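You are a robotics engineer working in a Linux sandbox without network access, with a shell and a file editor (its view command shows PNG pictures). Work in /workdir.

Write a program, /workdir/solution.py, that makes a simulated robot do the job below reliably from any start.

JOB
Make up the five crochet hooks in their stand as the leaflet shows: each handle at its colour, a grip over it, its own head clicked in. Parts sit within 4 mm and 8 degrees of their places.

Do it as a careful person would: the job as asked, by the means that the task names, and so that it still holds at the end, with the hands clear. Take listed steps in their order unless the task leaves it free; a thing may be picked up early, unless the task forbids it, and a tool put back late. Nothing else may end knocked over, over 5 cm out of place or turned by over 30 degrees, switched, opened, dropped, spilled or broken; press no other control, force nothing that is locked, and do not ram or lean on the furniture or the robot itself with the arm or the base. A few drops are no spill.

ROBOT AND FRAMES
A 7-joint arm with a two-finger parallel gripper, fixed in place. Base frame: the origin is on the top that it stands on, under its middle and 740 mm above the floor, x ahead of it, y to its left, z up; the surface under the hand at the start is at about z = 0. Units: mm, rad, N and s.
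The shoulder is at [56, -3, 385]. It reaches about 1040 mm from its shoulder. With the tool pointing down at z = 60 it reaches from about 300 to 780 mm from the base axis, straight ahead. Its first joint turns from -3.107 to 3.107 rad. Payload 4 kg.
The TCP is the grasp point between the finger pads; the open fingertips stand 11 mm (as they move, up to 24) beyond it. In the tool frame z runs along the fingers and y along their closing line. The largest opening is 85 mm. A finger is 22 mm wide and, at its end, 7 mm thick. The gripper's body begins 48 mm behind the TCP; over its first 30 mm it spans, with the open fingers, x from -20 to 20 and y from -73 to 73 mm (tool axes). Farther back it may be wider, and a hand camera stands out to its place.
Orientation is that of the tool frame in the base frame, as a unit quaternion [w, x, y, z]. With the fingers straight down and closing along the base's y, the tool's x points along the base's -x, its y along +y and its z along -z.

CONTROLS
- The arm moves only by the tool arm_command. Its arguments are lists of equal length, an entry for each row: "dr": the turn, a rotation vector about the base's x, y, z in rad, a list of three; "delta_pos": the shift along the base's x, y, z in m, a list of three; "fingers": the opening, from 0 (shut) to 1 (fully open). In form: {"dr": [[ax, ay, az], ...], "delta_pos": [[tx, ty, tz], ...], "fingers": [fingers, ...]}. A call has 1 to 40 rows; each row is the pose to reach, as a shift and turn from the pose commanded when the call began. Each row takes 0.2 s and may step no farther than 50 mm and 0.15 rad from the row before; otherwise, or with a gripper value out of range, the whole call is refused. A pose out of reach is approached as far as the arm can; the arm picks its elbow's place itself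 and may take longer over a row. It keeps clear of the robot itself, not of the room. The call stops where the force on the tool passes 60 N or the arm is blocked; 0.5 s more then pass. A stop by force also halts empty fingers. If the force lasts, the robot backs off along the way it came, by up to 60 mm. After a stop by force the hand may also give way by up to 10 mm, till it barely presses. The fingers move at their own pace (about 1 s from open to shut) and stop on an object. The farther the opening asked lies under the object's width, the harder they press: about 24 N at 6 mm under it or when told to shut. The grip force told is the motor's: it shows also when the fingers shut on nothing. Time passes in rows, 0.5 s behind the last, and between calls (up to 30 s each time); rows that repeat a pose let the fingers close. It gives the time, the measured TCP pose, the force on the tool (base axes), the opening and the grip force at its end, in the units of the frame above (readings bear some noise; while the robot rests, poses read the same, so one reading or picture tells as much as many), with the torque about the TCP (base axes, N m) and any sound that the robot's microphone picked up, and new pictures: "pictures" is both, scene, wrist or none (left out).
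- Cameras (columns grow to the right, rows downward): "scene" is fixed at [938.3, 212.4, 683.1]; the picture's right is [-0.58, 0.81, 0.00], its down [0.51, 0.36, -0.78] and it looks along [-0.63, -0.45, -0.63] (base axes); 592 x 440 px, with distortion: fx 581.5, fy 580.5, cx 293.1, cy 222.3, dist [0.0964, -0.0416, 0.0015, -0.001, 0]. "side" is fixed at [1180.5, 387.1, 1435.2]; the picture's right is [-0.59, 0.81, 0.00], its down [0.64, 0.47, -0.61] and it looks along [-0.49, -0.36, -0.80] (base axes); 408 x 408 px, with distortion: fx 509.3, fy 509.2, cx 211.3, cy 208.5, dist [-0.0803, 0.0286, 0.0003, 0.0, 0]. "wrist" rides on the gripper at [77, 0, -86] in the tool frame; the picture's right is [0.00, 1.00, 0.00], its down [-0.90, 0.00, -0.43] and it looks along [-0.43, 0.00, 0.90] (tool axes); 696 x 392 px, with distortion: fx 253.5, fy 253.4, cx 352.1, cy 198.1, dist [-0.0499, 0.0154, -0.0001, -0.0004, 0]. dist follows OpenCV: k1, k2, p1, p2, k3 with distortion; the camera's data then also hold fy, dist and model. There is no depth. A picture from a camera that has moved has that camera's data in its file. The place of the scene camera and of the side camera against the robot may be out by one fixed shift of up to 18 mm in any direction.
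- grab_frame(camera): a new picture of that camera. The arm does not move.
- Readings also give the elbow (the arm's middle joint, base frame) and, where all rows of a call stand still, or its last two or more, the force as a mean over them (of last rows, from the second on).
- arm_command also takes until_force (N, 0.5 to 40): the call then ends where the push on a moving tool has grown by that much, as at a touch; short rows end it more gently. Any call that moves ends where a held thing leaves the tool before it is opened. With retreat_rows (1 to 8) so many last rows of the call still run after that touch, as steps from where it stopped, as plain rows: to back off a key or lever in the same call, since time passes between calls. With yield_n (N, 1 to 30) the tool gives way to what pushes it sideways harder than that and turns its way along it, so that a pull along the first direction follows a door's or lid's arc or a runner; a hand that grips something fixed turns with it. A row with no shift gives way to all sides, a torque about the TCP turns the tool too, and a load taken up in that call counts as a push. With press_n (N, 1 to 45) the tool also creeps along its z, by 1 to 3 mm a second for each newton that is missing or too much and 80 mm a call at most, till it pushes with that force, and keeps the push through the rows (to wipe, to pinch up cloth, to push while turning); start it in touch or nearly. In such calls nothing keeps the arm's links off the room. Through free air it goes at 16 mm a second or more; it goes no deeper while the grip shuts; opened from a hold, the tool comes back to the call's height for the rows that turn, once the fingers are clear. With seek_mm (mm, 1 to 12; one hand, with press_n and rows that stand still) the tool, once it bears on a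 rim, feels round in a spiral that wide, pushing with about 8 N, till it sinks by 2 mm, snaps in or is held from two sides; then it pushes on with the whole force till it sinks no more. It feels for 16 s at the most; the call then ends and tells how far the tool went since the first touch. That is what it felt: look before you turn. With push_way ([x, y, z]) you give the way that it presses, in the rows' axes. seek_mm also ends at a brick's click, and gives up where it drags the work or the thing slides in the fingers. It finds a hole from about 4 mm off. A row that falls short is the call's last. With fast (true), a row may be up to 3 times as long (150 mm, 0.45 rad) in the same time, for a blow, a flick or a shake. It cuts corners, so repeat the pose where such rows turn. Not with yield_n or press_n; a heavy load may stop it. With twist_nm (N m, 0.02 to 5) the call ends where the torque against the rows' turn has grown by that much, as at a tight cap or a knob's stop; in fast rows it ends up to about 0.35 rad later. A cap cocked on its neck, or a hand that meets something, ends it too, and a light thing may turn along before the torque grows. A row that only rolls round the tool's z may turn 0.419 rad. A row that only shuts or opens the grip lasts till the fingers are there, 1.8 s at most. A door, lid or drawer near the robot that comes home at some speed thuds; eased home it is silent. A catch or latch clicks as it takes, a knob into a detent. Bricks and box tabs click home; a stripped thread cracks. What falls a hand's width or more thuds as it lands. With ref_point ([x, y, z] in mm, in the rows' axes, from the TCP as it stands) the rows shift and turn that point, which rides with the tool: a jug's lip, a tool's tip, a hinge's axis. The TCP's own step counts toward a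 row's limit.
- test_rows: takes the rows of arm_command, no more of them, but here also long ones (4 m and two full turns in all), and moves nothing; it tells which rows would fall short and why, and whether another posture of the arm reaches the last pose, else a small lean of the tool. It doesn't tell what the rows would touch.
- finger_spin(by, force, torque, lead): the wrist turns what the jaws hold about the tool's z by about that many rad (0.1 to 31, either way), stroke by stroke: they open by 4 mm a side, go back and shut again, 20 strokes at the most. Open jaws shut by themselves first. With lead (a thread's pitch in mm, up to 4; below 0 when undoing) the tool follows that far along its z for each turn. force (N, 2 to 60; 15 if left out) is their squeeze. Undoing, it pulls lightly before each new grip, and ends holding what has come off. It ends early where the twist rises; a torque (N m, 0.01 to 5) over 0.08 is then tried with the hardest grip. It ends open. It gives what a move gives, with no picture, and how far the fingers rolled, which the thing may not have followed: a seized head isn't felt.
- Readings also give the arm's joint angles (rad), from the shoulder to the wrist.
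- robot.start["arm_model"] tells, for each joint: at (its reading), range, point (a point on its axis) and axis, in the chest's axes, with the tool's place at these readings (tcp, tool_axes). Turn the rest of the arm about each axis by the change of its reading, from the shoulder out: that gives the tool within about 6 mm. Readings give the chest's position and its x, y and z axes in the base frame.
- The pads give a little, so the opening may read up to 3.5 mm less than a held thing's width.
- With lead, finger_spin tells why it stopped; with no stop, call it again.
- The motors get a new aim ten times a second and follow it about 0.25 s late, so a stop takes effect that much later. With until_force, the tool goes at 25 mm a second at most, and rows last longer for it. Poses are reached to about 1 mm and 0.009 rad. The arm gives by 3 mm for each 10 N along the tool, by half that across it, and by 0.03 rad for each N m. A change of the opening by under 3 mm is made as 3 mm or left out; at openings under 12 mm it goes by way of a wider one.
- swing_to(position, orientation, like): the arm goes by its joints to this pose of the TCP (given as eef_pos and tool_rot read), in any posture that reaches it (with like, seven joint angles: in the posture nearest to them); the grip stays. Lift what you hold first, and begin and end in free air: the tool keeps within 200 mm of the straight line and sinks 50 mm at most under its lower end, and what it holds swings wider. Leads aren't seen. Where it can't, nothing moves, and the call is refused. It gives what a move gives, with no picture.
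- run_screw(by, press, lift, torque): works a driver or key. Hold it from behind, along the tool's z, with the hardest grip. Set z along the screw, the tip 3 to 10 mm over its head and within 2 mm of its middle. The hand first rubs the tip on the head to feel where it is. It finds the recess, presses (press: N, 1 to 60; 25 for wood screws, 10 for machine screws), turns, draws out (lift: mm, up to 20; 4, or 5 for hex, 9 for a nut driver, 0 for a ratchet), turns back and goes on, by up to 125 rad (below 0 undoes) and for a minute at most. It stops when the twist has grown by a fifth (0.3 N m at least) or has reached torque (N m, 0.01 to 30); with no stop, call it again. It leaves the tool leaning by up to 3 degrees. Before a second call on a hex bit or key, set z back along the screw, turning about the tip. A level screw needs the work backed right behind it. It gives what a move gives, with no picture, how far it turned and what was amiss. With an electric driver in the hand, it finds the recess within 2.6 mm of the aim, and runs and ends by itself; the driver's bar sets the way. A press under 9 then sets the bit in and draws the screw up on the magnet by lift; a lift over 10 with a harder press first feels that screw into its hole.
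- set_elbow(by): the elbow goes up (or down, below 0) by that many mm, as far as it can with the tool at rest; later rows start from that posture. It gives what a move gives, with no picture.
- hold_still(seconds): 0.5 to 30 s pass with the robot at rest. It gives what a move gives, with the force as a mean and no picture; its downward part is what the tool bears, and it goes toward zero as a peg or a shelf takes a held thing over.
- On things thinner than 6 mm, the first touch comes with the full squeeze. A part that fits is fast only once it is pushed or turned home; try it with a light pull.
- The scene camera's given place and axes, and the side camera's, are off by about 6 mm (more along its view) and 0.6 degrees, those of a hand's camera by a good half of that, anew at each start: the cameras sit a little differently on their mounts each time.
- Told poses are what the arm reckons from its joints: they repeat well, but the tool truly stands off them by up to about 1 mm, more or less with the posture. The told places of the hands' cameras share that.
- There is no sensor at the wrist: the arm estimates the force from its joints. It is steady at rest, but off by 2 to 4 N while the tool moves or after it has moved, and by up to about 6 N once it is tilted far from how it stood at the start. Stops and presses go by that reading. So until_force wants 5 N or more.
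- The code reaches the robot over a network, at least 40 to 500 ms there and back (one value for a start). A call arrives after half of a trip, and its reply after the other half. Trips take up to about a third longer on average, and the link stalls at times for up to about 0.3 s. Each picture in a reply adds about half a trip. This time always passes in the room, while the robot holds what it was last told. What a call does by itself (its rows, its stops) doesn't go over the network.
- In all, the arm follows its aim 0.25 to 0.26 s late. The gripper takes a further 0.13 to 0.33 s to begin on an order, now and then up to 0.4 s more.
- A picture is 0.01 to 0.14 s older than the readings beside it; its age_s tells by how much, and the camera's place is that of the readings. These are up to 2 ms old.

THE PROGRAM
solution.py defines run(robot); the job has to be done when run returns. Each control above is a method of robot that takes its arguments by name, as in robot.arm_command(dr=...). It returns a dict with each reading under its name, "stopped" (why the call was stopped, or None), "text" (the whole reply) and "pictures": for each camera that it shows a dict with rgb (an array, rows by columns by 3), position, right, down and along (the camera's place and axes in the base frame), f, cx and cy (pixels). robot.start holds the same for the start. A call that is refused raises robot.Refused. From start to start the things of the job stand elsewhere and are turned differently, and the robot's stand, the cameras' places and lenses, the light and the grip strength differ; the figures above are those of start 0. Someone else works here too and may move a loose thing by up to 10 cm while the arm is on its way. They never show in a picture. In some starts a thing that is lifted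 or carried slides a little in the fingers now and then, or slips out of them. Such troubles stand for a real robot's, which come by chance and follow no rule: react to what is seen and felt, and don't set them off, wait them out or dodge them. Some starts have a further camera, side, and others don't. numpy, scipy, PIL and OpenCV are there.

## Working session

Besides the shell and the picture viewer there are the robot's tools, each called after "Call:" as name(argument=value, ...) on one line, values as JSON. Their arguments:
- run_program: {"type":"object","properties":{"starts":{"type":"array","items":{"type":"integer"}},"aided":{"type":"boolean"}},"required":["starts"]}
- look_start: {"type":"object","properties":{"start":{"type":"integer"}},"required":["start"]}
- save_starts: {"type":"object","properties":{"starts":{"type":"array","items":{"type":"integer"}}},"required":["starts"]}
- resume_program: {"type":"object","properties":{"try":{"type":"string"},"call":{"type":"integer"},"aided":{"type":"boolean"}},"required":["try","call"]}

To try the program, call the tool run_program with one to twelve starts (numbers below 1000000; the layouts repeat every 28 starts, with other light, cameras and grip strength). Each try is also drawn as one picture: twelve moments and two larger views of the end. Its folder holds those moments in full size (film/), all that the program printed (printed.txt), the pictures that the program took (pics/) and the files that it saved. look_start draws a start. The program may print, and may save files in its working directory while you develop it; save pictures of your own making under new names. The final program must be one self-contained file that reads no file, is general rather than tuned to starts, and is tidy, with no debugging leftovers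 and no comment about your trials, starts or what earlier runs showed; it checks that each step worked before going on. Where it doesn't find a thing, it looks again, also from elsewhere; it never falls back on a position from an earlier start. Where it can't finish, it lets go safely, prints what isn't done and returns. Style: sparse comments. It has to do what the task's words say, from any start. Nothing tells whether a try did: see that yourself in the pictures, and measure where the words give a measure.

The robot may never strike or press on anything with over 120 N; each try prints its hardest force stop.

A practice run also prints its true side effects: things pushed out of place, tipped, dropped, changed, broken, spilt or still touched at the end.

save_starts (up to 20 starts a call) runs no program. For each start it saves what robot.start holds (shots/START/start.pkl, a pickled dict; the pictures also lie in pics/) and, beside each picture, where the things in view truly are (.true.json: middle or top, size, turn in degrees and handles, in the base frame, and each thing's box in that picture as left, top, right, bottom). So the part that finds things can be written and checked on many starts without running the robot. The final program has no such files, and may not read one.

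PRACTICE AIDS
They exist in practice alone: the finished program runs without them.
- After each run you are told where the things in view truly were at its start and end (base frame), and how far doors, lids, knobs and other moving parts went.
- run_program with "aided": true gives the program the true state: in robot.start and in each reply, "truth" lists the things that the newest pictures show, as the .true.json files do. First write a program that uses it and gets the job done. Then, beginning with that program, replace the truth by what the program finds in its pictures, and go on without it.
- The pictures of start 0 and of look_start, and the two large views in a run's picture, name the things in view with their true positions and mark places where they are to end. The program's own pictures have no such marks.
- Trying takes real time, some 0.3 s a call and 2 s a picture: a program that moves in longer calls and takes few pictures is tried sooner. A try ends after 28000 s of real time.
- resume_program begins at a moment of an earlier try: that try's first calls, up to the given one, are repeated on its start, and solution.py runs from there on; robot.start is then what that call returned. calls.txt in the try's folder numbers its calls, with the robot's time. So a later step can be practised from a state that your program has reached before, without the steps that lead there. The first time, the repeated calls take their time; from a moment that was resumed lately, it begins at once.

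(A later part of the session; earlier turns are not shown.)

Call:
run_program(starts=[133,134,135,136,137,138,139,140,141,142,258,260])

```text
start 133: the program ran to its end; ended at 780 s after 344 calls; force stops 0; side effects: none; picture: runs/047_start133/film.png
truly, at the start (base frame, mm): hook stand middle [133.0, -557.0, 17.0], turned -57.0 degrees; green hook handle middle [341.0, -536.0, 49.0], turned 117.0 degrees; rubber grip middle [168.0, -763.0, 20.0], turned 74.0 degrees; red hook handle middle [296.0, -447.0, 49.0], turned 117.0 degrees; rubber grip middle [234.0, -697.0, 20.0], turned -42.0 degrees; blue hook handle middle [386.0, -626.0, 49.0], turned 117.0 degrees; rubber grip middle [-8.0, -454.0, 20.0], turned -178.0 degrees; purple hook handle middle [318.0, -492.0, 49.0], turned 117.0 degrees; rubber grip middle [-36.0, -484.0, 20.0], turned -139.0 degrees; yellow hook handle middle [363.0, -581.0, 49.0], turned 117.0 degrees; rubber grip middle [16.0, -397.0, 20.0], turned -161.0 degrees; green hook head middle [126.0, -290.0, 44.0], turned 153.0 degrees; red hook head middle [260.0, -358.0, 44.0], turned 153.0 degrees; blue hook head middle [81.0, -268.0, 44.0], turned 153.0 degrees; purple hook head middle [215.0, -336.0, 44.0], turned 153.0 degrees; yellow hook head middle [170.0, -313.0, 44.0], turned 153.0 degrees
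truly, at the end (base frame, mm): hook stand middle [133.0, -557.0, 17.0], turned -57.0 degrees; green hook handle middle [76.0, -469.0, 55.0], turned 117.0 degrees; rubber grip middle [161.0, -600.0, 78.0], turned 66.0 degrees; red hook handle middle [104.0, -513.0, 55.0], turned 117.0 degrees; rubber grip middle [189.0, -645.0, 78.0], turned -50.0 degrees; blue hook handle middle [133.0, -557.0, 55.0], turned 109.0 degrees; rubber grip middle [105.0, -513.0, 78.0], turned 145.0 degrees; purple hook handle middle [161.0, -601.0, 55.0], turned 116.0 degrees; rubber grip middle [76.0, -469.0, 78.0], turned -116.0 degrees; yellow hook handle middle [190.0, -644.0, 55.0], turned 117.0 degrees; rubber grip middle [133.0, -558.0, 78.0], turned -147.0 degrees; green hook head middle [76.0, -469.0, 120.0], turned 168.0 degrees; red hook head middle [105.0, -513.0, 120.0], turned 145.0 degrees; blue hook head middle [133.0, -557.0, 120.0], turned 176.0 degrees; purple hook head middle [161.0, -601.0, 120.0], turned 153.0 degrees; yellow hook head middle [190.0, -644.0, 120.0], turned -154.0 degrees

start 134: the program ran to its end; ended at 837 s after 371 calls; force stops 0; side effects: none; picture: runs/047_start134/film.png
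truly, at the start (base frame, mm): hook stand middle [174.0, -470.0, 17.0], turned 127.0 degrees; green hook handle middle [346.0, -300.0, 49.0], turned 130.0 degrees; rubber grip middle [451.0, -572.0, 20.0], turned 94.0 degrees; red hook handle middle [281.0, -224.0, 49.0], turned 130.0 degrees; rubber grip middle [362.0, -445.0, 20.0], turned 155.0 degrees; blue hook handle middle [411.0, -376.0, 49.0], turned 130.0 degrees; rubber grip middle [1.0, -352.0, 20.0], turned -136.0 degrees; purple hook handle middle [313.0, -262.0, 49.0], turned 130.0 degrees; rubber grip middle [-13.0, -277.0, 20.0], turned 118.0 degrees; yellow hook handle middle [378.0, -338.0, 49.0], turned 130.0 degrees; rubber grip middle [-66.0, -197.0, 20.0], turned 111.0 degrees; green hook head middle [95.0, -218.0, 44.0], turned 133.0 degrees; red hook head middle [197.0, -328.0, 44.0], turned 133.0 degrees; blue hook head middle [61.0, -182.0, 44.0], turned 133.0 degrees; purple hook head middle [163.0, -291.0, 44.0], turned 133.0 degrees; yellow hook head middle [129.0, -255.0, 44.0], turned 133.0 degrees
truly, at the end (base frame, mm): hook stand middle [174.0, -470.0, 17.0], turned 127.0 degrees; green hook handle middle [236.0, -553.0, 55.0], turned 129.0 degrees; rubber grip middle [205.0, -511.0, 78.0], turned 94.0 degrees; red hook handle middle [205.0, -511.0, 55.0], turned 123.0 degrees; rubber grip middle [236.0, -553.0, 78.0], turned 156.0 degrees; blue hook handle middle [174.0, -470.0, 55.0], turned 131.0 degrees; rubber grip middle [111.0, -387.0, 78.0], turned -112.0 degrees; purple hook handle middle [142.0, -428.0, 55.0], turned 123.0 degrees; rubber grip middle [173.0, -470.0, 78.0], turned 76.0 degrees; yellow hook handle middle [111.0, -387.0, 55.0], turned 115.0 degrees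; rubber grip middle [142.0, -429.0, 78.0], turned 178.0 degrees; green hook head middle [236.0, -553.0, 120.0], turned 103.0 degrees; red hook head middle [205.0, -512.0, 120.0], turned 126.0 degrees; blue hook head middle [174.0, -470.0, 120.0], turned 81.0 degrees; purple hook head middle [142.0, -429.0, 120.0], turned 125.0 degrees; yellow hook head middle [111.0, -387.0, 120.0], turned 155.0 degrees
Looking round again: a grip is no longer where it was.

start 135: the simulator could not run this start; take another

start 136: the program ran to its end; ended at 817 s after 365 calls; force stops 0; side effects: none; picture: runs/047_start136/film.png
truly, at the start (base frame, mm): hook stand middle [249.0, -436.0, 17.0], turned 132.0 degrees; green hook handle middle [468.0, -431.0, 49.0], turned 150.0 degrees; rubber grip middle [387.0, -618.0, 20.0], turned -47.0 degrees; red hook handle middle [381.0, -381.0, 49.0], turned 150.0 degrees; rubber grip middle [451.0, -549.0, 20.0], turned 36.0 degrees; blue hook handle middle [554.0, -481.0, 49.0], turned 150.0 degrees; rubber grip middle [47.0, -395.0, 20.0], turned 34.0 degrees; purple hook handle middle [424.0, -406.0, 49.0], turned 150.0 degrees; rubber grip middle [69.0, -316.0, 20.0], turned 53.0 degrees; yellow hook handle middle [511.0, -456.0, 49.0], turned 150.0 degrees; rubber grip middle [139.0, -171.0, 20.0], turned 105.0 degrees; green hook head middle [241.0, -192.0, 44.0], turned 136.0 degrees; red hook head middle [350.0, -296.0, 44.0], turned 136.0 degrees; blue hook head middle [205.0, -157.0, 44.0], turned 136.0 degrees; purple hook head middle [314.0, -261.0, 44.0], turned 136.0 degrees; yellow hook head middle [278.0, -227.0, 44.0], turned 136.0 degrees
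truly, at the end (base frame, mm): hook stand middle [249.0, -436.0, 17.0], turned 132.0 degrees; green hook handle middle [318.0, -513.0, 55.0], turned 151.0 degrees; rubber grip middle [283.0, -474.0, 78.0], turned -32.0 degrees; red hook handle middle [283.0, -474.0, 55.0], turned 149.0 degrees; rubber grip middle [318.0, -513.0, 78.0], turned 35.0 degrees; blue hook handle middle [249.0, -435.0, 55.0], turned 150.0 degrees; rubber grip middle [180.0, -357.0, 78.0], turned 26.0 degrees; purple hook handle middle [214.0, -396.0, 55.0], turned 150.0 degrees; rubber grip middle [214.0, -397.0, 78.0], turned 77.0 degrees; yellow hook handle middle [180.0, -358.0, 55.0], turned 135.0 degrees; rubber grip middle [249.0, -435.0, 78.0], turned 160.0 degrees; green hook head middle [318.0, -513.0, 120.0], turned 129.0 degrees; red hook head middle [283.0, -474.0, 120.0], turned 129.0 degrees; blue hook head middle [249.0, -435.0, 120.0], turned 129.0 degrees; purple hook head middle [214.0, -396.0, 120.0], turned 129.0 degrees; yellow hook head middle [179.0, -358.0, 120.0], turned 129.0 degrees
Looking round again: a grip is no longer where it was.

start 137: the program ran to its end; ended at 688 s after 346 calls; force stops 0; side effects: none; picture: runs/047_start137/film.png
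truly, at the start (base frame, mm): hook stand middle [162.0, -562.0, 17.0], turned -46.0 degrees; green hook handle middle [405.0, -436.0, 49.0], turned 122.0 degrees; rubber grip middle [420.0, -609.0, 20.0], turned 91.0 degrees; red hook handle middle [353.0, -350.0, 49.0], turned 122.0 degrees; rubber grip middle [303.0, -691.0, 20.0], turned -77.0 degrees; blue hook handle middle [458.0, -521.0, 49.0], turned 122.0 degrees; rubber grip middle [-10.0, -436.0, 20.0], turned 84.0 degrees; purple hook handle middle [379.0, -393.0, 49.0], turned 122.0 degrees; rubber grip middle [6.0, -318.0, 20.0], turned -132.0 degrees; yellow hook handle middle [432.0, -478.0, 49.0], turned 122.0 degrees; rubber grip middle [-22.0, -364.0, 20.0], turned 144.0 degrees; green hook head middle [135.0, -237.0, 44.0], turned 113.0 degrees; red hook head middle [193.0, -375.0, 44.0], turned 113.0 degrees; blue hook head middle [115.0, -191.0, 44.0], turned 113.0 degrees; purple hook head middle [173.0, -329.0, 44.0], turned 113.0 degrees; yellow hook head middle [154.0, -283.0, 44.0], turned 113.0 degrees
truly, at the end (base frame, mm): hook stand middle [162.0, -562.0, 17.0], turned -46.0 degrees; green hook handle middle [90.0, -487.0, 55.0], turned 122.0 degrees; rubber grip middle [234.0, -637.0, 78.0], turned 73.0 degrees; red hook handle middle [126.0, -524.0, 55.0], turned 122.0 degrees; rubber grip middle [198.0, -599.0, 78.0], turned -85.0 degrees; blue hook handle middle [163.0, -562.0, 55.0], turned 122.0 degrees; rubber grip middle [90.0, -487.0, 78.0], turned 98.0 degrees; purple hook handle middle [197.0, -599.0, 55.0], turned 121.0 degrees; rubber grip middle [163.0, -562.0, 78.0], turned -87.0 degrees; yellow hook handle middle [234.0, -637.0, 55.0], turned 107.0 degrees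; rubber grip middle [126.0, -524.0, 78.0], turned 167.0 degrees; green hook head middle [91.0, -487.0, 120.0], turned 143.0 degrees; red hook head middle [126.0, -524.0, 120.0], turned 105.0 degrees; blue hook head middle [163.0, -562.0, 120.0], turned 143.0 degrees; purple hook head middle [197.0, -600.0, 120.0], turned 106.0 degrees; yellow hook head middle [234.0, -637.0, 120.0], turned 173.0 degrees

start 138: the program ran to its end; ended at 689 s after 348 calls; force stops 0; side effects: none; picture: runs/047_start138/film.png
truly, at the start (base frame, mm): hook stand middle [214.0, -457.0, 17.0], turned 138.0 degrees; green hook handle middle [430.0, -458.0, 49.0], turned 147.0 degrees; rubber grip middle [408.0, -574.0, 20.0], turned -67.0 degrees; red hook handle middle [346.0, -404.0, 49.0], turned 147.0 degrees; rubber grip middle [259.0, -618.0, 20.0], turned 131.0 degrees; blue hook handle middle [514.0, -513.0, 49.0], turned 147.0 degrees; rubber grip middle [51.0, -367.0, 20.0], turned 123.0 degrees; purple hook handle middle [388.0, -431.0, 49.0], turned 147.0 degrees; rubber grip middle [-11.0, -321.0, 20.0], turned -31.0 degrees; yellow hook handle middle [472.0, -486.0, 49.0], turned 147.0 degrees; rubber grip middle [-28.0, -256.0, 20.0], turned 121.0 degrees; green hook head middle [118.0, -227.0, 44.0], turned 132.0 degrees; red hook head middle [219.0, -338.0, 44.0], turned 132.0 degrees; blue hook head middle [85.0, -190.0, 44.0], turned 132.0 degrees; purple hook head middle [185.0, -301.0, 44.0], turned 132.0 degrees; yellow hook head middle [152.0, -264.0, 44.0], turned 132.0 degrees
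truly, at the end (base frame, mm): hook stand middle [214.0, -457.0, 17.0], turned 138.0 degrees; green hook handle middle [291.0, -526.0, 55.0], turned 147.0 degrees; rubber grip middle [252.0, -492.0, 78.0], turned -69.0 degrees; red hook handle middle [252.0, -492.0, 55.0], turned 147.0 degrees; rubber grip middle [291.0, -526.0, 78.0], turned 131.0 degrees; blue hook handle middle [213.0, -457.0, 55.0], turned 147.0 degrees; rubber grip middle [136.0, -387.0, 78.0], turned 121.0 degrees; purple hook handle middle [175.0, -422.0, 55.0], turned 149.0 degrees; rubber grip middle [175.0, -422.0, 78.0], turned 5.0 degrees; yellow hook handle middle [136.0, -387.0, 55.0], turned 139.0 degrees; rubber grip middle [213.0, -457.0, 78.0], turned -171.0 degrees; green hook head middle [291.0, -526.0, 120.0], turned 140.0 degrees; red hook head middle [252.0, -492.0, 120.0], turned 132.0 degrees; blue hook head middle [213.0, -457.0, 120.0], turned 169.0 degrees; purple hook head middle [175.0, -422.0, 120.0], turned 125.0 degrees; yellow hook head middle [136.0, -387.0, 120.0], turned 155.0 degrees

start 139: the program ran to its end; ended at 781 s after 342 calls; force stops 0; side effects: none; picture: runs/047_start139/film.png
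truly, at the start (base frame, mm): hook stand middle [403.0, -294.0, 17.0], turned -165.0 degrees; green hook handle middle [457.0, -78.0, 49.0], turned -177.0 degrees; rubber grip middle [597.0, -185.0, 20.0], turned 165.0 degrees; red hook handle middle [358.0, -84.0, 49.0], turned -177.0 degrees; rubber grip middle [613.0, -272.0, 20.0], turned -33.0 degrees; blue hook handle middle [557.0, -73.0, 49.0], turned -177.0 degrees; rubber grip middle [189.0, -387.0, 20.0], turned 29.0 degrees; purple hook handle middle [408.0, -81.0, 49.0], turned -177.0 degrees; rubber grip middle [133.0, -332.0, 20.0], turned -152.0 degrees; yellow hook handle middle [507.0, -76.0, 49.0], turned -177.0 degrees; rubber grip middle [65.0, -183.0, 20.0], turned 163.0 degrees; green hook head middle [240.0, -175.0, 44.0], turned -180.0 degrees; red hook head middle [390.0, -174.0, 44.0], turned -180.0 degrees; blue hook head middle [190.0, -175.0, 44.0], turned -180.0 degrees; purple hook head middle [340.0, -175.0, 44.0], turned -180.0 degrees; yellow hook head middle [290.0, -175.0, 44.0], turned -180.0 degrees
truly, at the end (base frame, mm): hook stand middle [403.0, -294.0, 17.0], turned -165.0 degrees; green hook handle middle [503.0, -267.0, 55.0], turned 176.0 degrees; rubber grip middle [502.0, -267.0, 78.0], turned 164.0 degrees; red hook handle middle [453.0, -281.0, 55.0], turned -154.0 degrees; rubber grip middle [453.0, -280.0, 78.0], turned -32.0 degrees; blue hook handle middle [402.0, -294.0, 55.0], turned -177.0 degrees; rubber grip middle [302.0, -322.0, 78.0], turned 59.0 degrees; purple hook handle middle [352.0, -308.0, 55.0], turned -169.0 degrees; rubber grip middle [352.0, -308.0, 78.0], turned -121.0 degrees; yellow hook handle middle [302.0, -321.0, 55.0], turned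 168.0 degrees; rubber grip middle [402.0, -294.0, 78.0], turned 178.0 degrees; green hook head middle [503.0, -267.0, 120.0], turned -172.0 degrees; red hook head middle [453.0, -281.0, 120.0], turned -180.0 degrees; blue hook head middle [402.0, -294.0, 120.0], turned 158.0 degrees; purple hook head middle [352.0, -308.0, 120.0], turned -180.0 degrees; yellow hook head middle [302.0, -321.0, 120.0], turned 120.0 degrees

start 140: the program ran to its end; ended at 736 s after 344 calls; force stops 0; side effects: none; picture: runs/047_start140/film.png
truly, at the start (base frame, mm): hook stand middle [387.0, -309.0, 17.0], turned -177.0 degrees; green hook handle middle [531.0, -174.0, 49.0], turned -173.0 degrees; rubber grip middle [699.0, -252.0, 20.0], turned -168.0 degrees; red hook handle middle [432.0, -186.0, 49.0], turned -173.0 degrees; rubber grip middle [566.0, -269.0, 20.0], turned 18.0 degrees; blue hook handle middle [630.0, -163.0, 49.0], turned -173.0 degrees; rubber grip middle [185.0, -332.0, 20.0], turned 68.0 degrees; purple hook handle middle [481.0, -180.0, 49.0], turned -173.0 degrees; rubber grip middle [133.0, -269.0, 20.0], turned 156.0 degrees; yellow hook handle middle [581.0, -169.0, 49.0], turned -173.0 degrees; rubber grip middle [155.0, -375.0, 20.0], turned 159.0 degrees; green hook head middle [201.0, -131.0, 44.0], turned 162.0 degrees; red hook head middle [344.0, -177.0, 44.0], turned 162.0 degrees; blue hook head middle [153.0, -116.0, 44.0], turned 162.0 degrees; purple hook head middle [296.0, -162.0, 44.0], turned 162.0 degrees; yellow hook head middle [249.0, -146.0, 44.0], turned 162.0 degrees
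truly, at the end (base frame, mm): hook stand middle [387.0, -309.0, 17.0], turned -177.0 degrees; green hook handle middle [491.0, -304.0, 55.0], turned -174.0 degrees; rubber grip middle [439.0, -306.0, 78.0], turned -153.0 degrees; red hook handle middle [439.0, -306.0, 55.0], turned -173.0 degrees; rubber grip middle [491.0, -304.0, 78.0], turned 17.0 degrees; blue hook handle middle [387.0, -309.0, 55.0], turned -172.0 degrees; rubber grip middle [335.0, -312.0, 78.0], turned 106.0 degrees; purple hook handle middle [335.0, -311.0, 55.0], turned -173.0 degrees; rubber grip middle [387.0, -310.0, 78.0], turned -130.0 degrees; yellow hook handle middle [283.0, -314.0, 55.0], turned 180.0 degrees; rubber grip middle [283.0, -315.0, 78.0], turned -163.0 degrees; green hook head middle [491.0, -303.0, 120.0], turned 170.0 degrees; red hook head middle [438.0, -306.0, 120.0], turned 155.0 degrees; blue hook head middle [387.0, -309.0, 120.0], turned 119.0 degrees; purple hook head middle [335.0, -311.0, 120.0], turned 162.0 degrees; yellow hook head middle [283.0, -314.0, 120.0], turned -137.0 degrees

start 141: the program ran to its end; ended at 667 s after 342 calls; force stops 0; side effects: none; picture: runs/047_start141/film.png
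truly, at the start (base frame, mm): hook stand middle [224.0, -498.0, 17.0], turned 144.0 degrees; green hook handle middle [438.0, -463.0, 49.0], turned 117.0 degrees; rubber grip middle [417.0, -665.0, 20.0], turned -160.0 degrees; red hook handle middle [393.0, -374.0, 49.0], turned 117.0 degrees; rubber grip middle [348.0, -617.0, 20.0], turned 135.0 degrees; blue hook handle middle [484.0, -552.0, 49.0], turned 117.0 degrees; rubber grip middle [39.0, -408.0, 20.0], turned 44.0 degrees; purple hook handle middle [416.0, -418.0, 49.0], turned 117.0 degrees; rubber grip middle [112.0, -365.0, 20.0], turned 137.0 degrees; yellow hook handle middle [461.0, -507.0, 49.0], turned 117.0 degrees; rubber grip middle [73.0, -307.0, 20.0], turned -75.0 degrees; green hook head middle [239.0, -212.0, 44.0], turned 115.0 degrees; red hook head middle [303.0, -347.0, 44.0], turned 115.0 degrees; blue hook head middle [218.0, -167.0, 44.0], turned 115.0 degrees; purple hook head middle [282.0, -302.0, 44.0], turned 115.0 degrees; yellow hook head middle [261.0, -257.0, 44.0], turned 115.0 degrees
truly, at the end (base frame, mm): hook stand middle [224.0, -498.0, 17.0], turned 144.0 degrees; green hook handle middle [308.0, -559.0, 55.0], turned 118.0 degrees; rubber grip middle [267.0, -528.0, 78.0], turned -138.0 degrees; red hook handle middle [267.0, -528.0, 55.0], turned 117.0 degrees; rubber grip middle [308.0, -558.0, 78.0], turned 141.0 degrees; blue hook handle middle [224.0, -497.0, 55.0], turned 87.0 degrees; rubber grip middle [140.0, -436.0, 78.0], turned 67.0 degrees; purple hook handle middle [183.0, -467.0, 55.0], turned 116.0 degrees; rubber grip middle [224.0, -497.0, 78.0], turned 130.0 degrees; yellow hook handle middle [140.0, -436.0, 55.0], turned 116.0 degrees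; rubber grip middle [183.0, -467.0, 78.0], turned -37.0 degrees; green hook head middle [308.0, -559.0, 120.0], turned 138.0 degrees; red hook head middle [267.0, -528.0, 120.0], turned 108.0 degrees; blue hook head middle [224.0, -497.0, 120.0], turned 123.0 degrees; purple hook head middle [183.0, -467.0, 120.0], turned 108.0 degrees; yellow hook head middle [140.0, -436.0, 120.0], turned 130.0 degrees

start 142: the program ran to its end; ended at 744 s after 351 calls; force stops 0; side effects: none; picture: runs/047_start142/film.png
truly, at the start (base frame, mm): hook stand middle [125.0, -490.0, 17.0], turned 129.0 degrees; green hook handle middle [363.0, -487.0, 49.0], turned 147.0 degrees; rubber grip middle [196.0, -704.0, 20.0], turned 86.0 degrees; red hook handle middle [279.0, -433.0, 49.0], turned 147.0 degrees; rubber grip middle [234.0, -632.0, 20.0], turned -20.0 degrees; blue hook handle middle [447.0, -541.0, 49.0], turned 147.0 degrees; rubber grip middle [20.0, -338.0, 20.0], turned -161.0 degrees; purple hook handle middle [321.0, -460.0, 49.0], turned 147.0 degrees; rubber grip middle [-28.0, -281.0, 20.0], turned 102.0 degrees; yellow hook handle middle [405.0, -514.0, 49.0], turned 147.0 degrees; rubber grip middle [-69.0, -342.0, 20.0], turned 90.0 degrees; green hook head middle [67.0, -258.0, 44.0], turned 139.0 degrees; red hook head middle [181.0, -356.0, 44.0], turned 139.0 degrees; blue hook head middle [29.0, -226.0, 44.0], turned 139.0 degrees; purple hook head middle [143.0, -323.0, 44.0], turned 139.0 degrees; yellow hook head middle [105.0, -291.0, 44.0], turned 139.0 degrees
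truly, at the end (base frame, mm): hook stand middle [125.0, -490.0, 17.0], turned 129.0 degrees; green hook handle middle [191.0, -570.0, 55.0], turned 140.0 degrees; rubber grip middle [158.0, -529.0, 78.0], turned 86.0 degrees; red hook handle middle [158.0, -530.0, 55.0], turned 138.0 degrees; rubber grip middle [190.0, -570.0, 78.0], turned -19.0 degrees; blue hook handle middle [125.0, -490.0, 55.0], turned 146.0 degrees; rubber grip middle [92.0, -448.0, 78.0], turned -131.0 degrees; purple hook handle middle [92.0, -449.0, 55.0], turned 148.0 degrees; rubber grip middle [125.0, -490.0, 78.0], turned 155.0 degrees; yellow hook handle middle [59.0, -409.0, 55.0], turned 124.0 degrees; rubber grip middle [59.0, -410.0, 78.0], turned 128.0 degrees; green hook head middle [191.0, -570.0, 120.0], turned 140.0 degrees; red hook head middle [158.0, -530.0, 120.0], turned 132.0 degrees; blue hook head middle [125.0, -490.0, 120.0], turned -176.0 degrees; purple hook head middle [92.0, -449.0, 120.0], turned 132.0 degrees; yellow hook head middle [59.0, -409.0, 120.0], turned 171.0 degrees

start 258: the program ran to its end; ended at 2301 s after 771 calls; force stops 0; side effects: none; picture: runs/047_start258/film.png
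truly, at the start (base frame, mm): hook stand middle [737.0, 250.0, 17.0], turned -127.0 degrees; green hook handle middle [602.0, 398.0, 49.0], turned -132.0 degrees; rubber grip middle [824.0, 500.0, 20.0], turned 155.0 degrees; red hook handle middle [535.0, 324.0, 49.0], turned -132.0 degrees; rubber grip middle [922.0, 285.0, 20.0], turned 57.0 degrees; blue hook handle middle [669.0, 472.0, 49.0], turned -132.0 degrees; rubber grip middle [565.0, 125.0, 20.0], turned 0.0 degrees; purple hook handle middle [568.0, 361.0, 49.0], turned -132.0 degrees; rubber grip middle [650.0, 76.0, 20.0], turned -170.0 degrees; yellow hook handle middle [636.0, 435.0, 49.0], turned -132.0 degrees; rubber grip middle [570.0, 50.0, 20.0], turned -109.0 degrees; green hook head middle [506.0, 194.0, 44.0], turned -135.0 degrees; red hook head middle [612.0, 300.0, 44.0], turned -135.0 degrees; blue hook head middle [470.0, 159.0, 44.0], turned -135.0 degrees; purple hook head middle [576.0, 265.0, 44.0], turned -135.0 degrees; yellow hook head middle [541.0, 230.0, 44.0], turned -135.0 degrees
truly, at the end (base frame, mm): hook stand middle [737.0, 250.0, 17.0], turned -127.0 degrees; green hook handle middle [844.0, 388.0, 10.0], turned 104.0 degrees; rubber grip middle [867.0, 394.0, 10.0], turned 104.0 degrees; red hook handle middle [768.0, 291.0, 55.0], turned -170.0 degrees; rubber grip middle [768.0, 291.0, 78.0], turned -9.0 degrees; blue hook handle middle [737.0, 250.0, 55.0], turned -125.0 degrees; rubber grip middle [706.0, 208.0, 78.0], turned 36.0 degrees; purple hook handle middle [706.0, 208.0, 55.0], turned -133.0 degrees; rubber grip middle [675.0, 166.0, 78.0], turned -166.0 degrees; yellow hook handle middle [675.0, 166.0, 55.0], turned -139.0 degrees; rubber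 grip middle [738.0, 250.0, 78.0], turned -124.0 degrees; green hook head middle [908.0, 405.0, 11.0], turned 104.0 degrees; red hook head middle [768.0, 291.0, 120.0], turned 15.0 degrees; blue hook head middle [737.0, 250.0, 120.0], turned 90.0 degrees; purple hook head middle [706.0, 207.0, 120.0], turned -135.0 degrees; yellow hook head middle [675.0, 166.0, 120.0], turned -135.0 degrees
Looking round again: the green head has not clicked in.
Looking round again: the green head has not clicked in.
Looking round again: the green handle is not in its place.
Looking round again: the green handle can't be got at.
Looking round again: the green handle can't be got at.
Looking round again: the green handle can't be got at.
Looking round again: the green handle can't be got at.
Looking round again: the green handle can't be got at.
Not done: the handle of the green hook.
Not done: the grip of the green hook.
Not done: the head of the green hook.

start 260: the program ran to its end; ended at 782 s after 358 calls; force stops 0; side effects: none; picture: runs/047_start260/film.png
truly, at the start (base frame, mm): hook stand middle [667.0, -312.0, 17.0], turned -5.0 degrees; green hook handle middle [735.0, -97.0, 49.0], turned -178.0 degrees; rubber grip middle [962.0, -346.0, 20.0], turned -95.0 degrees; red hook handle middle [635.0, -100.0, 49.0], turned -178.0 degrees; rubber grip middle [909.0, -240.0, 20.0], turned 38.0 degrees; blue hook handle middle [835.0, -94.0, 49.0], turned -178.0 degrees; rubber grip middle [403.0, -262.0, 20.0], turned 169.0 degrees; purple hook handle middle [685.0, -98.0, 49.0], turned -178.0 degrees; rubber grip middle [388.0, -416.0, 20.0], turned -162.0 degrees; yellow hook handle middle [785.0, -96.0, 49.0], turned -178.0 degrees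; rubber grip middle [461.0, -278.0, 20.0], turned -149.0 degrees; green hook head middle [450.0, -185.0, 44.0], turned -176.0 degrees; red hook head middle [600.0, -173.0, 44.0], turned -176.0 degrees; blue hook head middle [400.0, -188.0, 44.0], turned -176.0 degrees; purple hook head middle [550.0, -177.0, 44.0], turned -176.0 degrees; yellow hook head middle [500.0, -181.0, 44.0], turned -176.0 degrees
truly, at the end (base frame, mm): hook stand middle [667.0, -312.0, 17.0], turned -5.0 degrees; green hook handle middle [563.0, -303.0, 55.0], turned -178.0 degrees; rubber grip middle [718.0, -317.0, 78.0], turned -163.0 degrees; red hook handle middle [615.0, -308.0, 55.0], turned -179.0 degrees; rubber grip middle [771.0, -320.0, 78.0], turned -14.0 degrees; blue hook handle middle [667.0, -312.0, 55.0], turned -174.0 degrees; rubber grip middle [666.0, -312.0, 78.0], turned -120.0 degrees; purple hook handle middle [719.0, -316.0, 55.0], turned 175.0 degrees; rubber grip middle [615.0, -307.0, 78.0], turned -163.0 degrees; yellow hook handle middle [770.0, -320.0, 55.0], turned 166.0 degrees; rubber grip middle [564.0, -303.0, 78.0], turned -148.0 degrees; green hook head middle [563.0, -303.0, 120.0], turned -176.0 degrees; red hook head middle [615.0, -308.0, 120.0], turned -176.0 degrees; blue hook head middle [667.0, -312.0, 120.0], turned -100.0 degrees; purple hook head middle [719.0, -316.0, 120.0], turned -48.0 degrees; yellow hook head middle [771.0, -321.0, 120.0], turned 64.0 degrees
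```

```bash
cd /workdir; head -5 runs/047_start258/calls.txt | cut -c1-400; wc -l runs/047_start258/calls.txt; grep -n "snap" runs/047_start258/calls.txt | cut -c1-200; ls runs/047_start258/pics | wc -l; sed -n 1,184p src/c_move.py
```

```text
1 1.8 s arm_command
2 8.3 s swing_to
3 11.2 s swing_to
4 12.4 s arm_command
5 14.6 s swing_to
771 runs/047_start258/calls.txt
472


# ---------------------------------------------------------------- moving

class Trouble(Exception):
    """A step did not work."""


POINT = np.zeros((1, 4))
ROBOT_POSTS, ROBOT_PLATE = [(60, 0, 52, 460), (-50, 175, 45, 1500)], (15, 45, 0, 106, 172, 101)


class Room:
    """What the hand must keep off: the top, posts (x, y, radius, top), boxes (pose, half sizes, top), the leaflet,
    any wall behind it and whatever stands far to its sides."""

    def __init__(self, posts, boxes, leaflet):
        self.posts, self.boxes, self.leaflet = ROBOT_POSTS + posts, [ROBOT_PLATE] + boxes, leaflet

    def clearance(self, balls, p, frame=np.eye(3), floor=0):
        """The least distance of the balls from all that, for arrays of tool poses."""
        points = (balls[:, :3] @ np.swapaxes(frame, -1, -2) + p[..., None, :]).astype(np.float32)
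        x, y, z = np.moveaxis(points, -1, 0)

        def beyond(aside, above):
            return np.hypot(np.maximum(aside, 0), np.maximum(above, 0)) + np.minimum(np.maximum(aside, above), 0)

        def local(cx, cy, yaw):
            c, s = np.float32(np.cos(yaw)), np.float32(np.sin(yaw))
            return (x - cx) * c + (y - cy) * s, (y - cy) * c - (x - cx) * s

        least = z - floor
        for cx, cy, radius, top in np.array(self.posts, np.float32):
            least = np.minimum(least, beyond(np.hypot(x - cx, y - cy) - radius, z - top))
        for cx, cy, yaw, half_u, half_v, top in np.array(self.boxes, np.float32):
            u, v = local(cx, cy, yaw)
            least = np.minimum(least, beyond(beyond(abs(u) - half_u, abs(v) - half_v), z - top))
        if self.leaflet is not None:
            u, v = local(*np.float32(self.leaflet))
            wedge = np.maximum(np.maximum(z * np.sin(LEAN) - v * np.cos(LEAN), v - 200), z - LEAFLET[1] * np.cos(LEAN))
            aside = abs(u) - LEAFLET[0] / 2
            wall = 200 - 0.45 * np.maximum(aside, 0) - v
            least = np.min([least, beyond(aside, wedge) - 6, wall, beyond(480 - aside, z - 265)], 0)
        return (least - balls[:, 3]).min(-1)


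class Arm:
    """The robot's controls, by absolute poses. p and frame are the pose last commanded."""

    def __init__(self, robot):
        self.robot, self.reply, self.model = robot, robot.start, Kinematics(robot.start)
        self.opening, self.lost_at, self.heard = 85.0, None, ""
        self.resync()

    @property
    def here(self):
        return np.array(self.reply["eef_pos"], float)

    @property
    def joints(self):
        return np.array(self.reply["joint angles"], float)

    @property
    def gap(self):
        return self.reply["finger_gap"]

    def resync(self):
        w, x, y, z = self.reply["tool_rot"]
        self.p, self.frame = self.here, Rotation.from_quat([x, y, z, w]).as_matrix()

    def interrupted(self, p, frame):
        """Notes how a move to a pose ended; tells whether it was only cut short by a change in the grasp."""
        stopped = self.reply["stopped"] or ""
        self.p, self.frame = p, frame
        self.heard += str(self.reply.get("heard") or "")
        if stopped or np.linalg.norm(self.here - p) > 12 + np.linalg.norm(self.reply["force"]):
            self.resync()
        if "left the tool" in stopped:
            self.lost_at = self.here
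        return "left the tool" in stopped

    def rows(self, p, frame, step, rest):
        shift, spin = p - self.p, Rotation.from_matrix(frame @ self.frame.T).as_rotvec()
        count = int(max(np.linalg.norm(shift) / step, np.linalg.norm(spin) / 0.12)) + 1
        shares = np.minimum(np.arange(1, count + rest + 1) / count, 1)[:, None]
        return dict(dr=(shares * spin).tolist(), delta_pos=(shares * shift / 1000).tolist(),
                    fingers=[self.opening / 85] * len(shares))

    def move(self, p=None, frame=None, step=40, rest=0, picture=False, **options):
        """A straight move; tells whether it met something."""
        p = self.p if p is None else np.array(p, float)
        frame = self.frame if frame is None else frame
        for _ in range(3):
            self.reply = self.robot.arm_command(**self.rows(p, frame, step, rest + 2 * picture),
                                                pictures="wrist" if picture else "none", **options)
            trace("move", p.round(1), options, self.reply)  # DEV
            if not self.interrupted(p, frame):
                return bool(self.reply["stopped"])
        return False

    def can_reach(self, p):
        return "fall short" not in self.robot.test_rows(**self.rows(p, self.frame, 40, 0))["text"]

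    def fingers(self, opening):
        self.opening = opening
        self.move()

    def posture(self, p, frame):
        """The joint angles for a pose, with the wrist as it is now where that has room; or None."""
        options = [self.model.inverse(p, frame, flip) for flip in (False, True)]
        options = [(abs(q - self.joints).max() + 3 * (abs(q[4]) > 2) + 10 * max(0, 0.15 - margin), k, q)
                   for k, (q, margin) in enumerate(options) if margin > 0.01]
        return min(options)[2] if options else None

    def swing(self, p, frame, q):
        """Goes straight in the joints, in legs that are short enough for the arm to take."""
        legs = int(abs(q - self.joints)[:6].max() / 0.9) + 1
        stops = [(p, frame, q)] + [(*self.model.forward(q), q) for q in np.linspace(q, self.joints, legs + 1)[1:-1]]
        for _ in range(30):
            p, frame, q = stops[-1]
            x, y, z, w = Rotation.from_matrix(frame).as_quat()
            try:
                self.reply = self.robot.swing_to(position=p.tolist(), orientation=[w, x, y, z], like=q.tolist())
            except self.robot.Refused:
                log("refused", p, self.joints, q)  # DEV
                if abs(q - self.joints).max() < 0.15:
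                    break
                halfway = (q + self.joints) / 2
                stops.append((*self.model.forward(halfway), halfway))
                continue
            trace("swing", p.round(1), q.round(2), self.reply)  # DEV
            if self.interrupted(p, frame):
                continue
            if self.reply["stopped"] or np.linalg.norm(self.here - p) > 12:
                break
            stops.pop()
            if not stops:
                return
        raise Trouble("the arm did not get to where it was sent")

    def way_is_clear(self, stops, room, balls, least):
        way = np.concatenate([np.linspace(a, b, 4 + int(abs(b - a).max() / 0.06)) for a, b in zip(stops, stops[1:])])
        free = room.clearance(balls, *self.model.forward(way))
        return free.min() >= min(18, free[-1] - 1, max(free[0] - 1, least))

    def detours(self, then):
        """Postures by which to go to another one with the arm drawn in or turned aside, the shortest way first."""
        now, limits = self.joints, self.model.limits
        changes = grid(span(0.9, 0.3), [0, -0.3, -0.6], [0], span(0.4, 0.4), span(0.5, 0.5), span(0.5, 0.5), [0])
        stops = (now + then) / 2 + changes * np.r_[np.ones(4), (then - now)[4:]]
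        stops = stops[(stops[:, 1] > 0) & (stops > limits[:, 0] + 0.1).all(1) & (stops < limits[:, 1] - 0.1).all(1)]
        return stops[np.argsort(np.linalg.norm(stops - now, axis=1) + np.linalg.norm(stops - then, axis=1))]

    def travel(self, p, frame, room, balls):
        """Goes to a pose by the joints, rising first and going round as far as it takes for the way to be clear."""
        for floor in np.arange(0, 300, 45) + min(p[2], self.p[2]):
            goal = at(p, max(p[2], floor))
            if self.posture(goal, frame) is None:
                break
            if self.p[2] < floor - 1:
                self.move(at(self.p, floor))
            then = self.posture(goal, frame)
            for by in [[]] + ([[q] for q in self.detours(then)] if floor > 280 else []):
                if self.way_is_clear([self.joints, *by, then], room, balls, -np.inf if floor > 280 else 10):
                    for q in by:
                        log("detour", self.joints, q, then)  # DEV
                        self.swing(*self.model.forward(q), q)
                    self.swing(goal, frame, then)
                    if goal[2] > p[2]:
                        self.move(p)
                    return
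        raise Trouble("the arm finds no way there")

    def strain(self, p, frames, rises):
        """What it costs the arm to hold these poses and to go straight up from them; infinite where it can't."""
        best = np.full(len(p), np.inf)
        for flip in (False, True):
            q, margin = self.model.inverse(p + np.array(rises)[:, None, None] * UP, frames, flip)
            margin, bend = margin.min(0), abs(q[..., 5]).min(0)
            swivel = np.ptp(q[..., [4, 6]], axis=0).max(-1)
            cost = (2 * ramp(margin, 0.35, 0.05) ** 2 + 2 * ramp(bend, 0.5, 0.15) ** 2 + swivel
                    + 0.06 * abs(q[-1] - self.joints).max(-1) + 0.5 * ramp(abs(q[0, :, 4]), 1, 2))
            best = np.minimum(best, np.where((margin > 0.05) & (bend > 0.15) & (swivel < 1), cost, np.inf))
        return best
```

View /workdir/runs/047_start258/film.png

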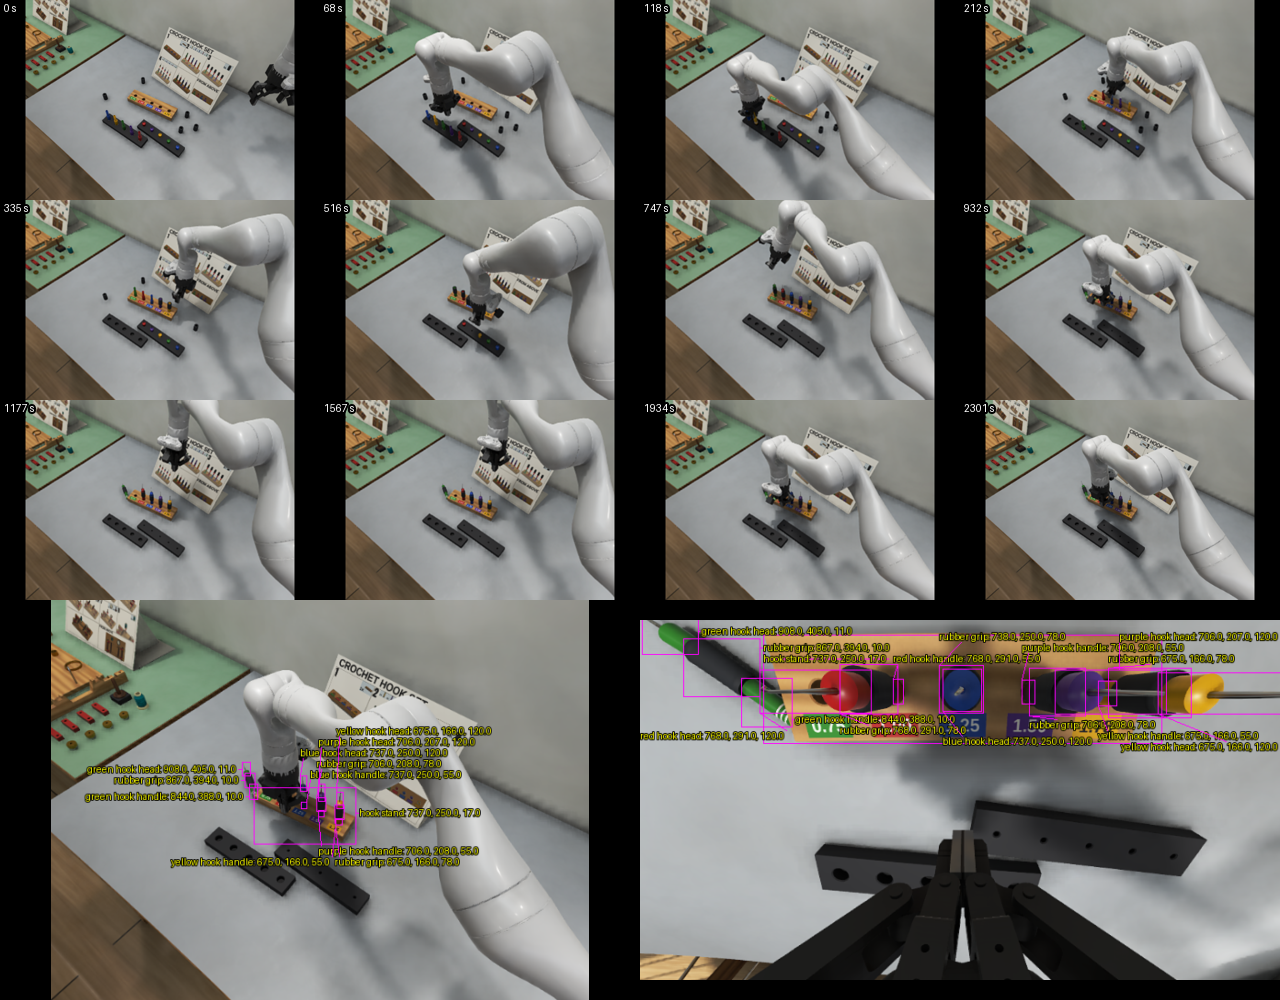

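```bash
cd /workdir && cat exp4.py | head -60; cat mk.py; cat t31.py; grep -n -A12 "ENTER head" runs/044_start148/log.txt | sed 's/  q \[.*//' | cut -c1-200 | tail -45
```

```text
# own faults: every head is let go low over the open top, then taken lying; truth is logged while it is pushed
_done = set()
def _tr(job, k):
    job.arm.move(picture=True)
    c = COLOURS[k]; hole = job.in_hook('handle', k).foot
    log('T', [(t['name'][-4:], t['centre'], t['tilt'], t['yaw']) for t in job.arm.reply.get('truth') or [] if t['name'] in (c + ' hook head', c + ' hook handle') or (t['name'] == 'rubber grip' and level_distance(t['centre'], hole) < 12)], job.arm.here, job.arm.reply['force'], job.arm.heard)
_fit = Job.bring_in
def _fit2(self, k):
    arm = self.arm
    self._k = k
    if self.held.kind == 'head' and k not in _done:
        _done.add(k)
        room = self.room()
        spots = carry(self.stand, grid(span(300, 20), span(300, 20), [15]))
        scope = np.minimum(room.clearance(POINT, spots, floor=-100), 110) - 0.1 * abs(np.hypot(*spots.T[:2]) - 500)
        spot = spots[scope.argmax()]
        for h in np.roll([1.57, -1.57, 1.2, -1.2, 1.9, -1.9], k):
            frame = tool_frame(arm.model.bearing(spot) + h, 0.4)
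            try:
                arm.travel(at(spot, 150), frame, room, self.balls(arm.gap)); break
            except Trouble: pass
        arm.move(at(spot, 45))
        arm.fingers(30); self.held = None
        arm.move(at(spot, 150))
        raise Trouble('laid down')
    return _fit(self, k)
Job.bring_in = _fit2
_push = Job.push
def _push2(self, p, force):
    r = _push(self, p, force)
    if self.held and self.held.kind == 'head':
        _tr(self, self._k)
    return r
Job.push = _push2
_next = Job.next_parts
def _next2(self, kind):
    parts = list(_next(self, kind))
    return [(p, k) for p, k in parts if not p.stands] or parts
Job.next_parts = _next2
"""import the concatenated sources as a module"""
import glob,types,sys
def source(dev=True):
    files=sorted(glob.glob('/workdir/src/[a-z]_*.py'))
    parts=[open(f).read() for f in files]
    if dev: parts.insert(1,'\n\n'+open('/workdir/src/dev.py').read())
    s=''.join(parts)
    if not dev: s=''.join(l for l in s.splitlines(True) if not l.rstrip().endswith('# DEV'))
    return s
def load():
    open('/workdir/_all.py','w').write(source())
    import importlib; importlib.invalidate_caches()
    return importlib.import_module('_all')
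if __name__=='__main__':
    s=source(dev='final' not in sys.argv)
    for a in sys.argv[1:]:
        if a.endswith('.py'): s+='\n\n'+open(a).read()
    open('/workdir/solution.py','w').write(s)
import glob,re,collections,numpy as np
rows=[]
for r in sorted(glob.glob('/workdir/runs/0*')):
    try: L=open(r+'/log.txt').readlines()
    except: continue
    if int(r.split('/')[-1][:3])<22: continue
    cur=None
    for n,l in enumerate(L):
        if l.startswith('GRASP'): cur=[]; t=re.search(r'tilt (\S+)',l)[1]
        if l.startswith('HOME head'):
            m=re.search(r'move \[([^\]]*)\].*-> \[([^\]]*)\].* F \[([^\]]*)\]',L[n-1])
            a,b,F=(np.array(x.replace(',',' ').split(),float) for x in m.groups())
            rad=a[:2]/np.hypot(*a[:2]); d=(b-a)[:2]
            if not cur: rows.append((r.split('/')[-1],np.hypot(*a[:2]),t,cur))
            cur.append((d@rad,d@(-rad[1],rad[0]),F[2],float(l.split()[3]),'snap' in l))
print(collections.Counter((len(c),c[-1][-1]) for *_,c in rows))
for lo in range(300,900,100):
    R=[c for _,r,t,c in rows if lo<=r<lo+100]
    if R: print(lo,len(R),'first push: radial,tang,F',np.mean([c[0][:3] for c in R],0).round(1),np.std([c[0][:3] for c in R],0).round(1),'pushes',np.bincount([len(c) for c in R]))
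for run,r,t,c in rows:
    if len(c)>2 or not c[-1][-1]: print(run,round(r),t,' | '.join('%.1f %.1f F%.0f s%.1f %d'%x for x in c))
503-   . 570.2 swing [ 550.4 -175.9  168.8] [-0.31  0.81 -0.    1.45  0.07  0.98 -2.61] -> [550.7, -175.6, 169.2]  F [1.9, 0.1, 0.3] gap 27.2
504-GRASP the purple head  [ 548.52 -176.41   29.55] cost 1.19 tilt 6 opening 32
505-   . 571.9 move [ 550.4 -175.9  168.8]  -> [550.6, -176.0, 168.8]  F [1.8, -0.4, 0.3] gap 32.4
--
531:ENTER head lag 0.5
532-   . 603.0 move [ 716.7 -315.   117.8] {'until_force': 30} -> [719.8, -316.6, 127.9]  F [-1.1, -0.1, 12.4] gap 16.0
533-HOME head short 3.1 
534-   . 604.6 move [ 716.7 -315.   113.8] {'until_force': 30} -> [719.1, -316.0, 123.6]  F [-0.9, -0.4, 12.1] gap 16.0 {'heard': 'snap'} q [-0.43  1.24  0.    0.63  0.04  1.17 -0.36]
535-HOME head short -1.2 snap
536-   . 605.5 move [ 716.7 -315.   124.1]  -> [717.0, -314.8, 124.1]  F [0.5, -0.6, 1.3] gap 16.0
537-   . 606.8 move [ 716.7 -315.   124.1]  -> [716.9, -314.9, 123.9]  F [-0.1, -1.0, 0.4] gap 26.8
538-   . 608.0 move [ 716.7 -315.   144.1]  -> [716.7, -314.9, 145.0]  F [0.1, -0.3, -0.7] gap 26.8
539-   . 609.4 move [ 716.7 -315.   194.1]  -> [716.4, -314.6, 193.9]  F [-0.2, -0.2, -0.7] gap 26.8
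540-VIEW 79
541-close_in the purple head score 0.97 share 0.93 [-0.44 -0.23  0.02] [-0.    0.01]
542-FITTED head 3 [-0.44 -0.23  0.02]
543-   . 612.2 move [ 716.7 -315.   213.8]  -> [716.3, -314.6, 212.9]  F [-1.1, 0.6, 0.5] gap 26.8
--
577:ENTER head lag 0.7
578-   . 651.9 move [ 667.7 -310.8  117.8] {'until_force': 30} -> [670.6, -312.2, 128.0]  F [-0.4, 0.1, 12.8] gap 16.0
579-HOME head short 3.2 
580-   . 653.5 move [ 667.7 -310.8  113.8] {'until_force': 30} -> [670.1, -311.5, 123.9]  F [-0.8, -0.5, 13.2] gap 16.0 {'heard': 'snap'} q [-0.44  1.23 -0.    0.64  0.1   1.31  1.06]
581-HOME head short -0.9 snap
582-   . 654.4 move [ 667.7 -310.8  124.4]  -> [667.1, -310.5, 124.3]  F [0.0, -1.2, 1.1] gap 16.0
583-   . 655.6 move [ 667.7 -310.8  124.4]  -> [667.2, -310.6, 124.0]  F [0.1, -1.1, 0.2] gap 27.6
584-   . 656.8 move [ 667.7 -310.8  144.4]  -> [668.4, -310.9, 145.3]  F [0.6, -1.1, -0.8] gap 27.6
585-   . 658.2 move [ 667.7 -310.8  194.4]  -> [667.9, -310.8, 194.1]  F [0.5, 0.7, -1.6] gap 27.6
586-VIEW 84
587-close_in the blue head score 0.97 share 0.93 [0.6  0.3  0.01] [ 0.   -0.01]
588-FITTED head 2 [0.6  0.3  0.01]
589-   . 660.2 move [ 667.7 -310.8  215. ]  -> [667.4, -310.4, 214.4]  F [-0.1, -0.3, -1.5] gap 27.6
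--
622:ENTER head lag 0.6
623-   . 701.5 move [ 764.  -320.5  119. ] {'until_force': 30} -> [767.4, -321.6, 129.5]  F [0.3, -0.3, 10.8] gap 16.0
624-HOME head short 3.5 
625-   . 703.1 move [ 764.  -320.5  115. ] {'until_force': 30} -> [768.1, -322.4, 128.9]  F [0.0, 0.0, 13.8] gap 16.0
626-HOME head short 2.9 
627-   . 704.7 move [ 764.  -320.5  111. ] {'until_force': 30} -> [769.1, -322.7, 128.5]  F [-0.6, 0.5, 17.8] gap 16.0
628-HOME head short 2.5 
629-   . 706.3 move [ 764.  -320.5  107. ] {'until_force': 30} -> [769.6, -322.8, 128.4]  F [-2.5, 1.5, 22.0] gap 16.0
630-HOME head short 2.4 
631-   . 707.2 move [ 764.  -320.5  128.9]  -> [763.8, -320.4, 128.4]  F [0.5, -1.5, 0.3] gap 16.0
632-   . 708.4 move [ 764.  -320.5  128.9]  -> [763.9, -320.8, 128.5]  F [-0.2, -1.3, 0.6] gap 27.6
633-   . 709.6 move [ 764.  -320.5  148.9]  -> [763.6, -320.7, 148.9]  F [0.0, -1.0, -0.5] gap 27.6
634-TROUBLE the yellow head has not clicked in
```

```bash
cd /workdir && awk '{print}' runs/047_start258/calls.txt | sed -n 325,420p | awk '{printf "%s:%s:%s  ", $1,$2,substr($4,1,3)} END{print ""}'; ls runs/047_start258/pics | sed -n 150,260p | tr '\n' ' '
```

```text
325:643.4:arm  326:645.0:arm  327:652.7:swi  328:653.6:arm  329:653.7:tes  330:655.3:arm  331:659.6:arm  332:662.1:arm  333:663.6:arm  334:664.7:arm  335:666.1:arm  336:668.0:arm  337:669.3:arm  338:671.0:arm  339:677.2:swi  340:678.4:arm  341:679.5:arm  342:681.5:arm  343:682.6:arm  344:684.1:arm  345:686.1:arm  346:688.6:arm  347:690.2:arm  348:691.8:arm  349:693.4:arm  350:694.2:arm  351:695.4:arm  352:696.6:arm  353:698.3:arm  354:703.9:swi  355:705.6:arm  356:707.3:swi  357:708.5:arm  358:719.0:swi  359:720.1:arm  360:722.9:swi  361:724.1:arm  362:726.7:swi  363:727.8:arm  364:738.5:swi  365:739.6:arm  366:746.6:swi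  367:746.7:tes  368:748.5:arm  369:752.8:arm  370:755.2:arm  371:756.6:arm  372:757.8:arm  373:760.4:arm  374:761.9:arm  375:763.5:arm  376:765.1:arm  377:765.8:arm  378:767.2:arm  379:768.4:arm  380:770.1:arm  381:775.6:swi  382:777.4:arm  383:778.9:swi  384:780.1:arm  385:790.6:swi  386:791.8:arm  387:794.5:swi  388:795.7:arm  389:797.4:swi  390:798.5:arm  391:808.4:swi  392:809.6:arm  393:815.6:swi  394:815.7:tes  395:817.6:arm  396:822.0:arm  397:824.5:arm  398:825.9:arm  399:827.0:arm  400:828.4:arm  401:829.6:arm  402:830.9:arm  403:835.7:arm  404:836.8:arm  405:838.6:arm  406:839.6:arm  407:841.0:arm  408:842.9:arm  409:844.9:arm  410:845.9:swi  411:851.2:arm  412:852.4:arm  413:853.6:arm  414:854.8:arm  415:859.9:swi  416:861.6:arm  417:863.1:swi  418:864.3:arm  419:874.8:swi  420:876.0:arm  
310_wrist.png 311_wrist.json 311_wrist.png 320_wrist.json 320_wrist.png 323_wrist.json 323_wrist.png 324_wrist.json 324_wrist.png 335_wrist.json 335_wrist.png 336_wrist.json 336_wrist.png 346_wrist.json 346_wrist.png 352_wrist.json 352_wrist.png 353_wrist.json 353_wrist.png 360_wrist.json 360_wrist.png 361_wrist.json 361_wrist.png 371_wrist.json 371_wrist.png 376_wrist.json 376_wrist.png 377_wrist.json 377_wrist.png 388_wrist.json 388_wrist.png 389_wrist.json 389_wrist.png 402_wrist.json 402_wrist.png 405_wrist.json 405_wrist.png 407_wrist.json 407_wrist.png 409_wrist.json 409_wrist.png 411_wrist.json 411_wrist.png 413_wrist.json 413_wrist.png 417_wrist.json 417_wrist.png 418_wrist.json 418_wrist.png 431_wrist.json 431_wrist.png 433_wrist.json 433_wrist.png 436_wrist.json 436_wrist.png 438_wrist.json 438_wrist.png 440_wrist.json 440_wrist.png 442_wrist.json 442_wrist.png 445_wrist.json 445_wrist.png 446_wrist.json 446_wrist.png 452_wrist.json 452_wrist.png 453_wrist.json 453_wrist.png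 458_wrist.json 458_wrist.png 459_wrist.json 459_wrist.png 467_wrist.json 467_wrist.png 469_wrist.json 469_wrist.png 471_wrist.json 471_wrist.png 473_wrist.json 473_wrist.png 476_wrist.json 476_wrist.png 478_wrist.json 478_wrist.png 480_wrist.json 480_wrist.png 482_wrist.json 482_wrist.png 485_wrist.json 485_wrist.png 487_wrist.json 487_wrist.png 490_wrist.json 490_wrist.png 492_wrist.json 492_wrist.png 498_wrist.json 498_wrist.png 503_wrist.json 503_wrist.png 508_wrist.json 508_wrist.png 513_wrist.json 513_wrist.png 519_wrist.json 519_wrist.png 523_wrist.json 523_wrist.png 526_wrist.json 526_wrist.png 
```

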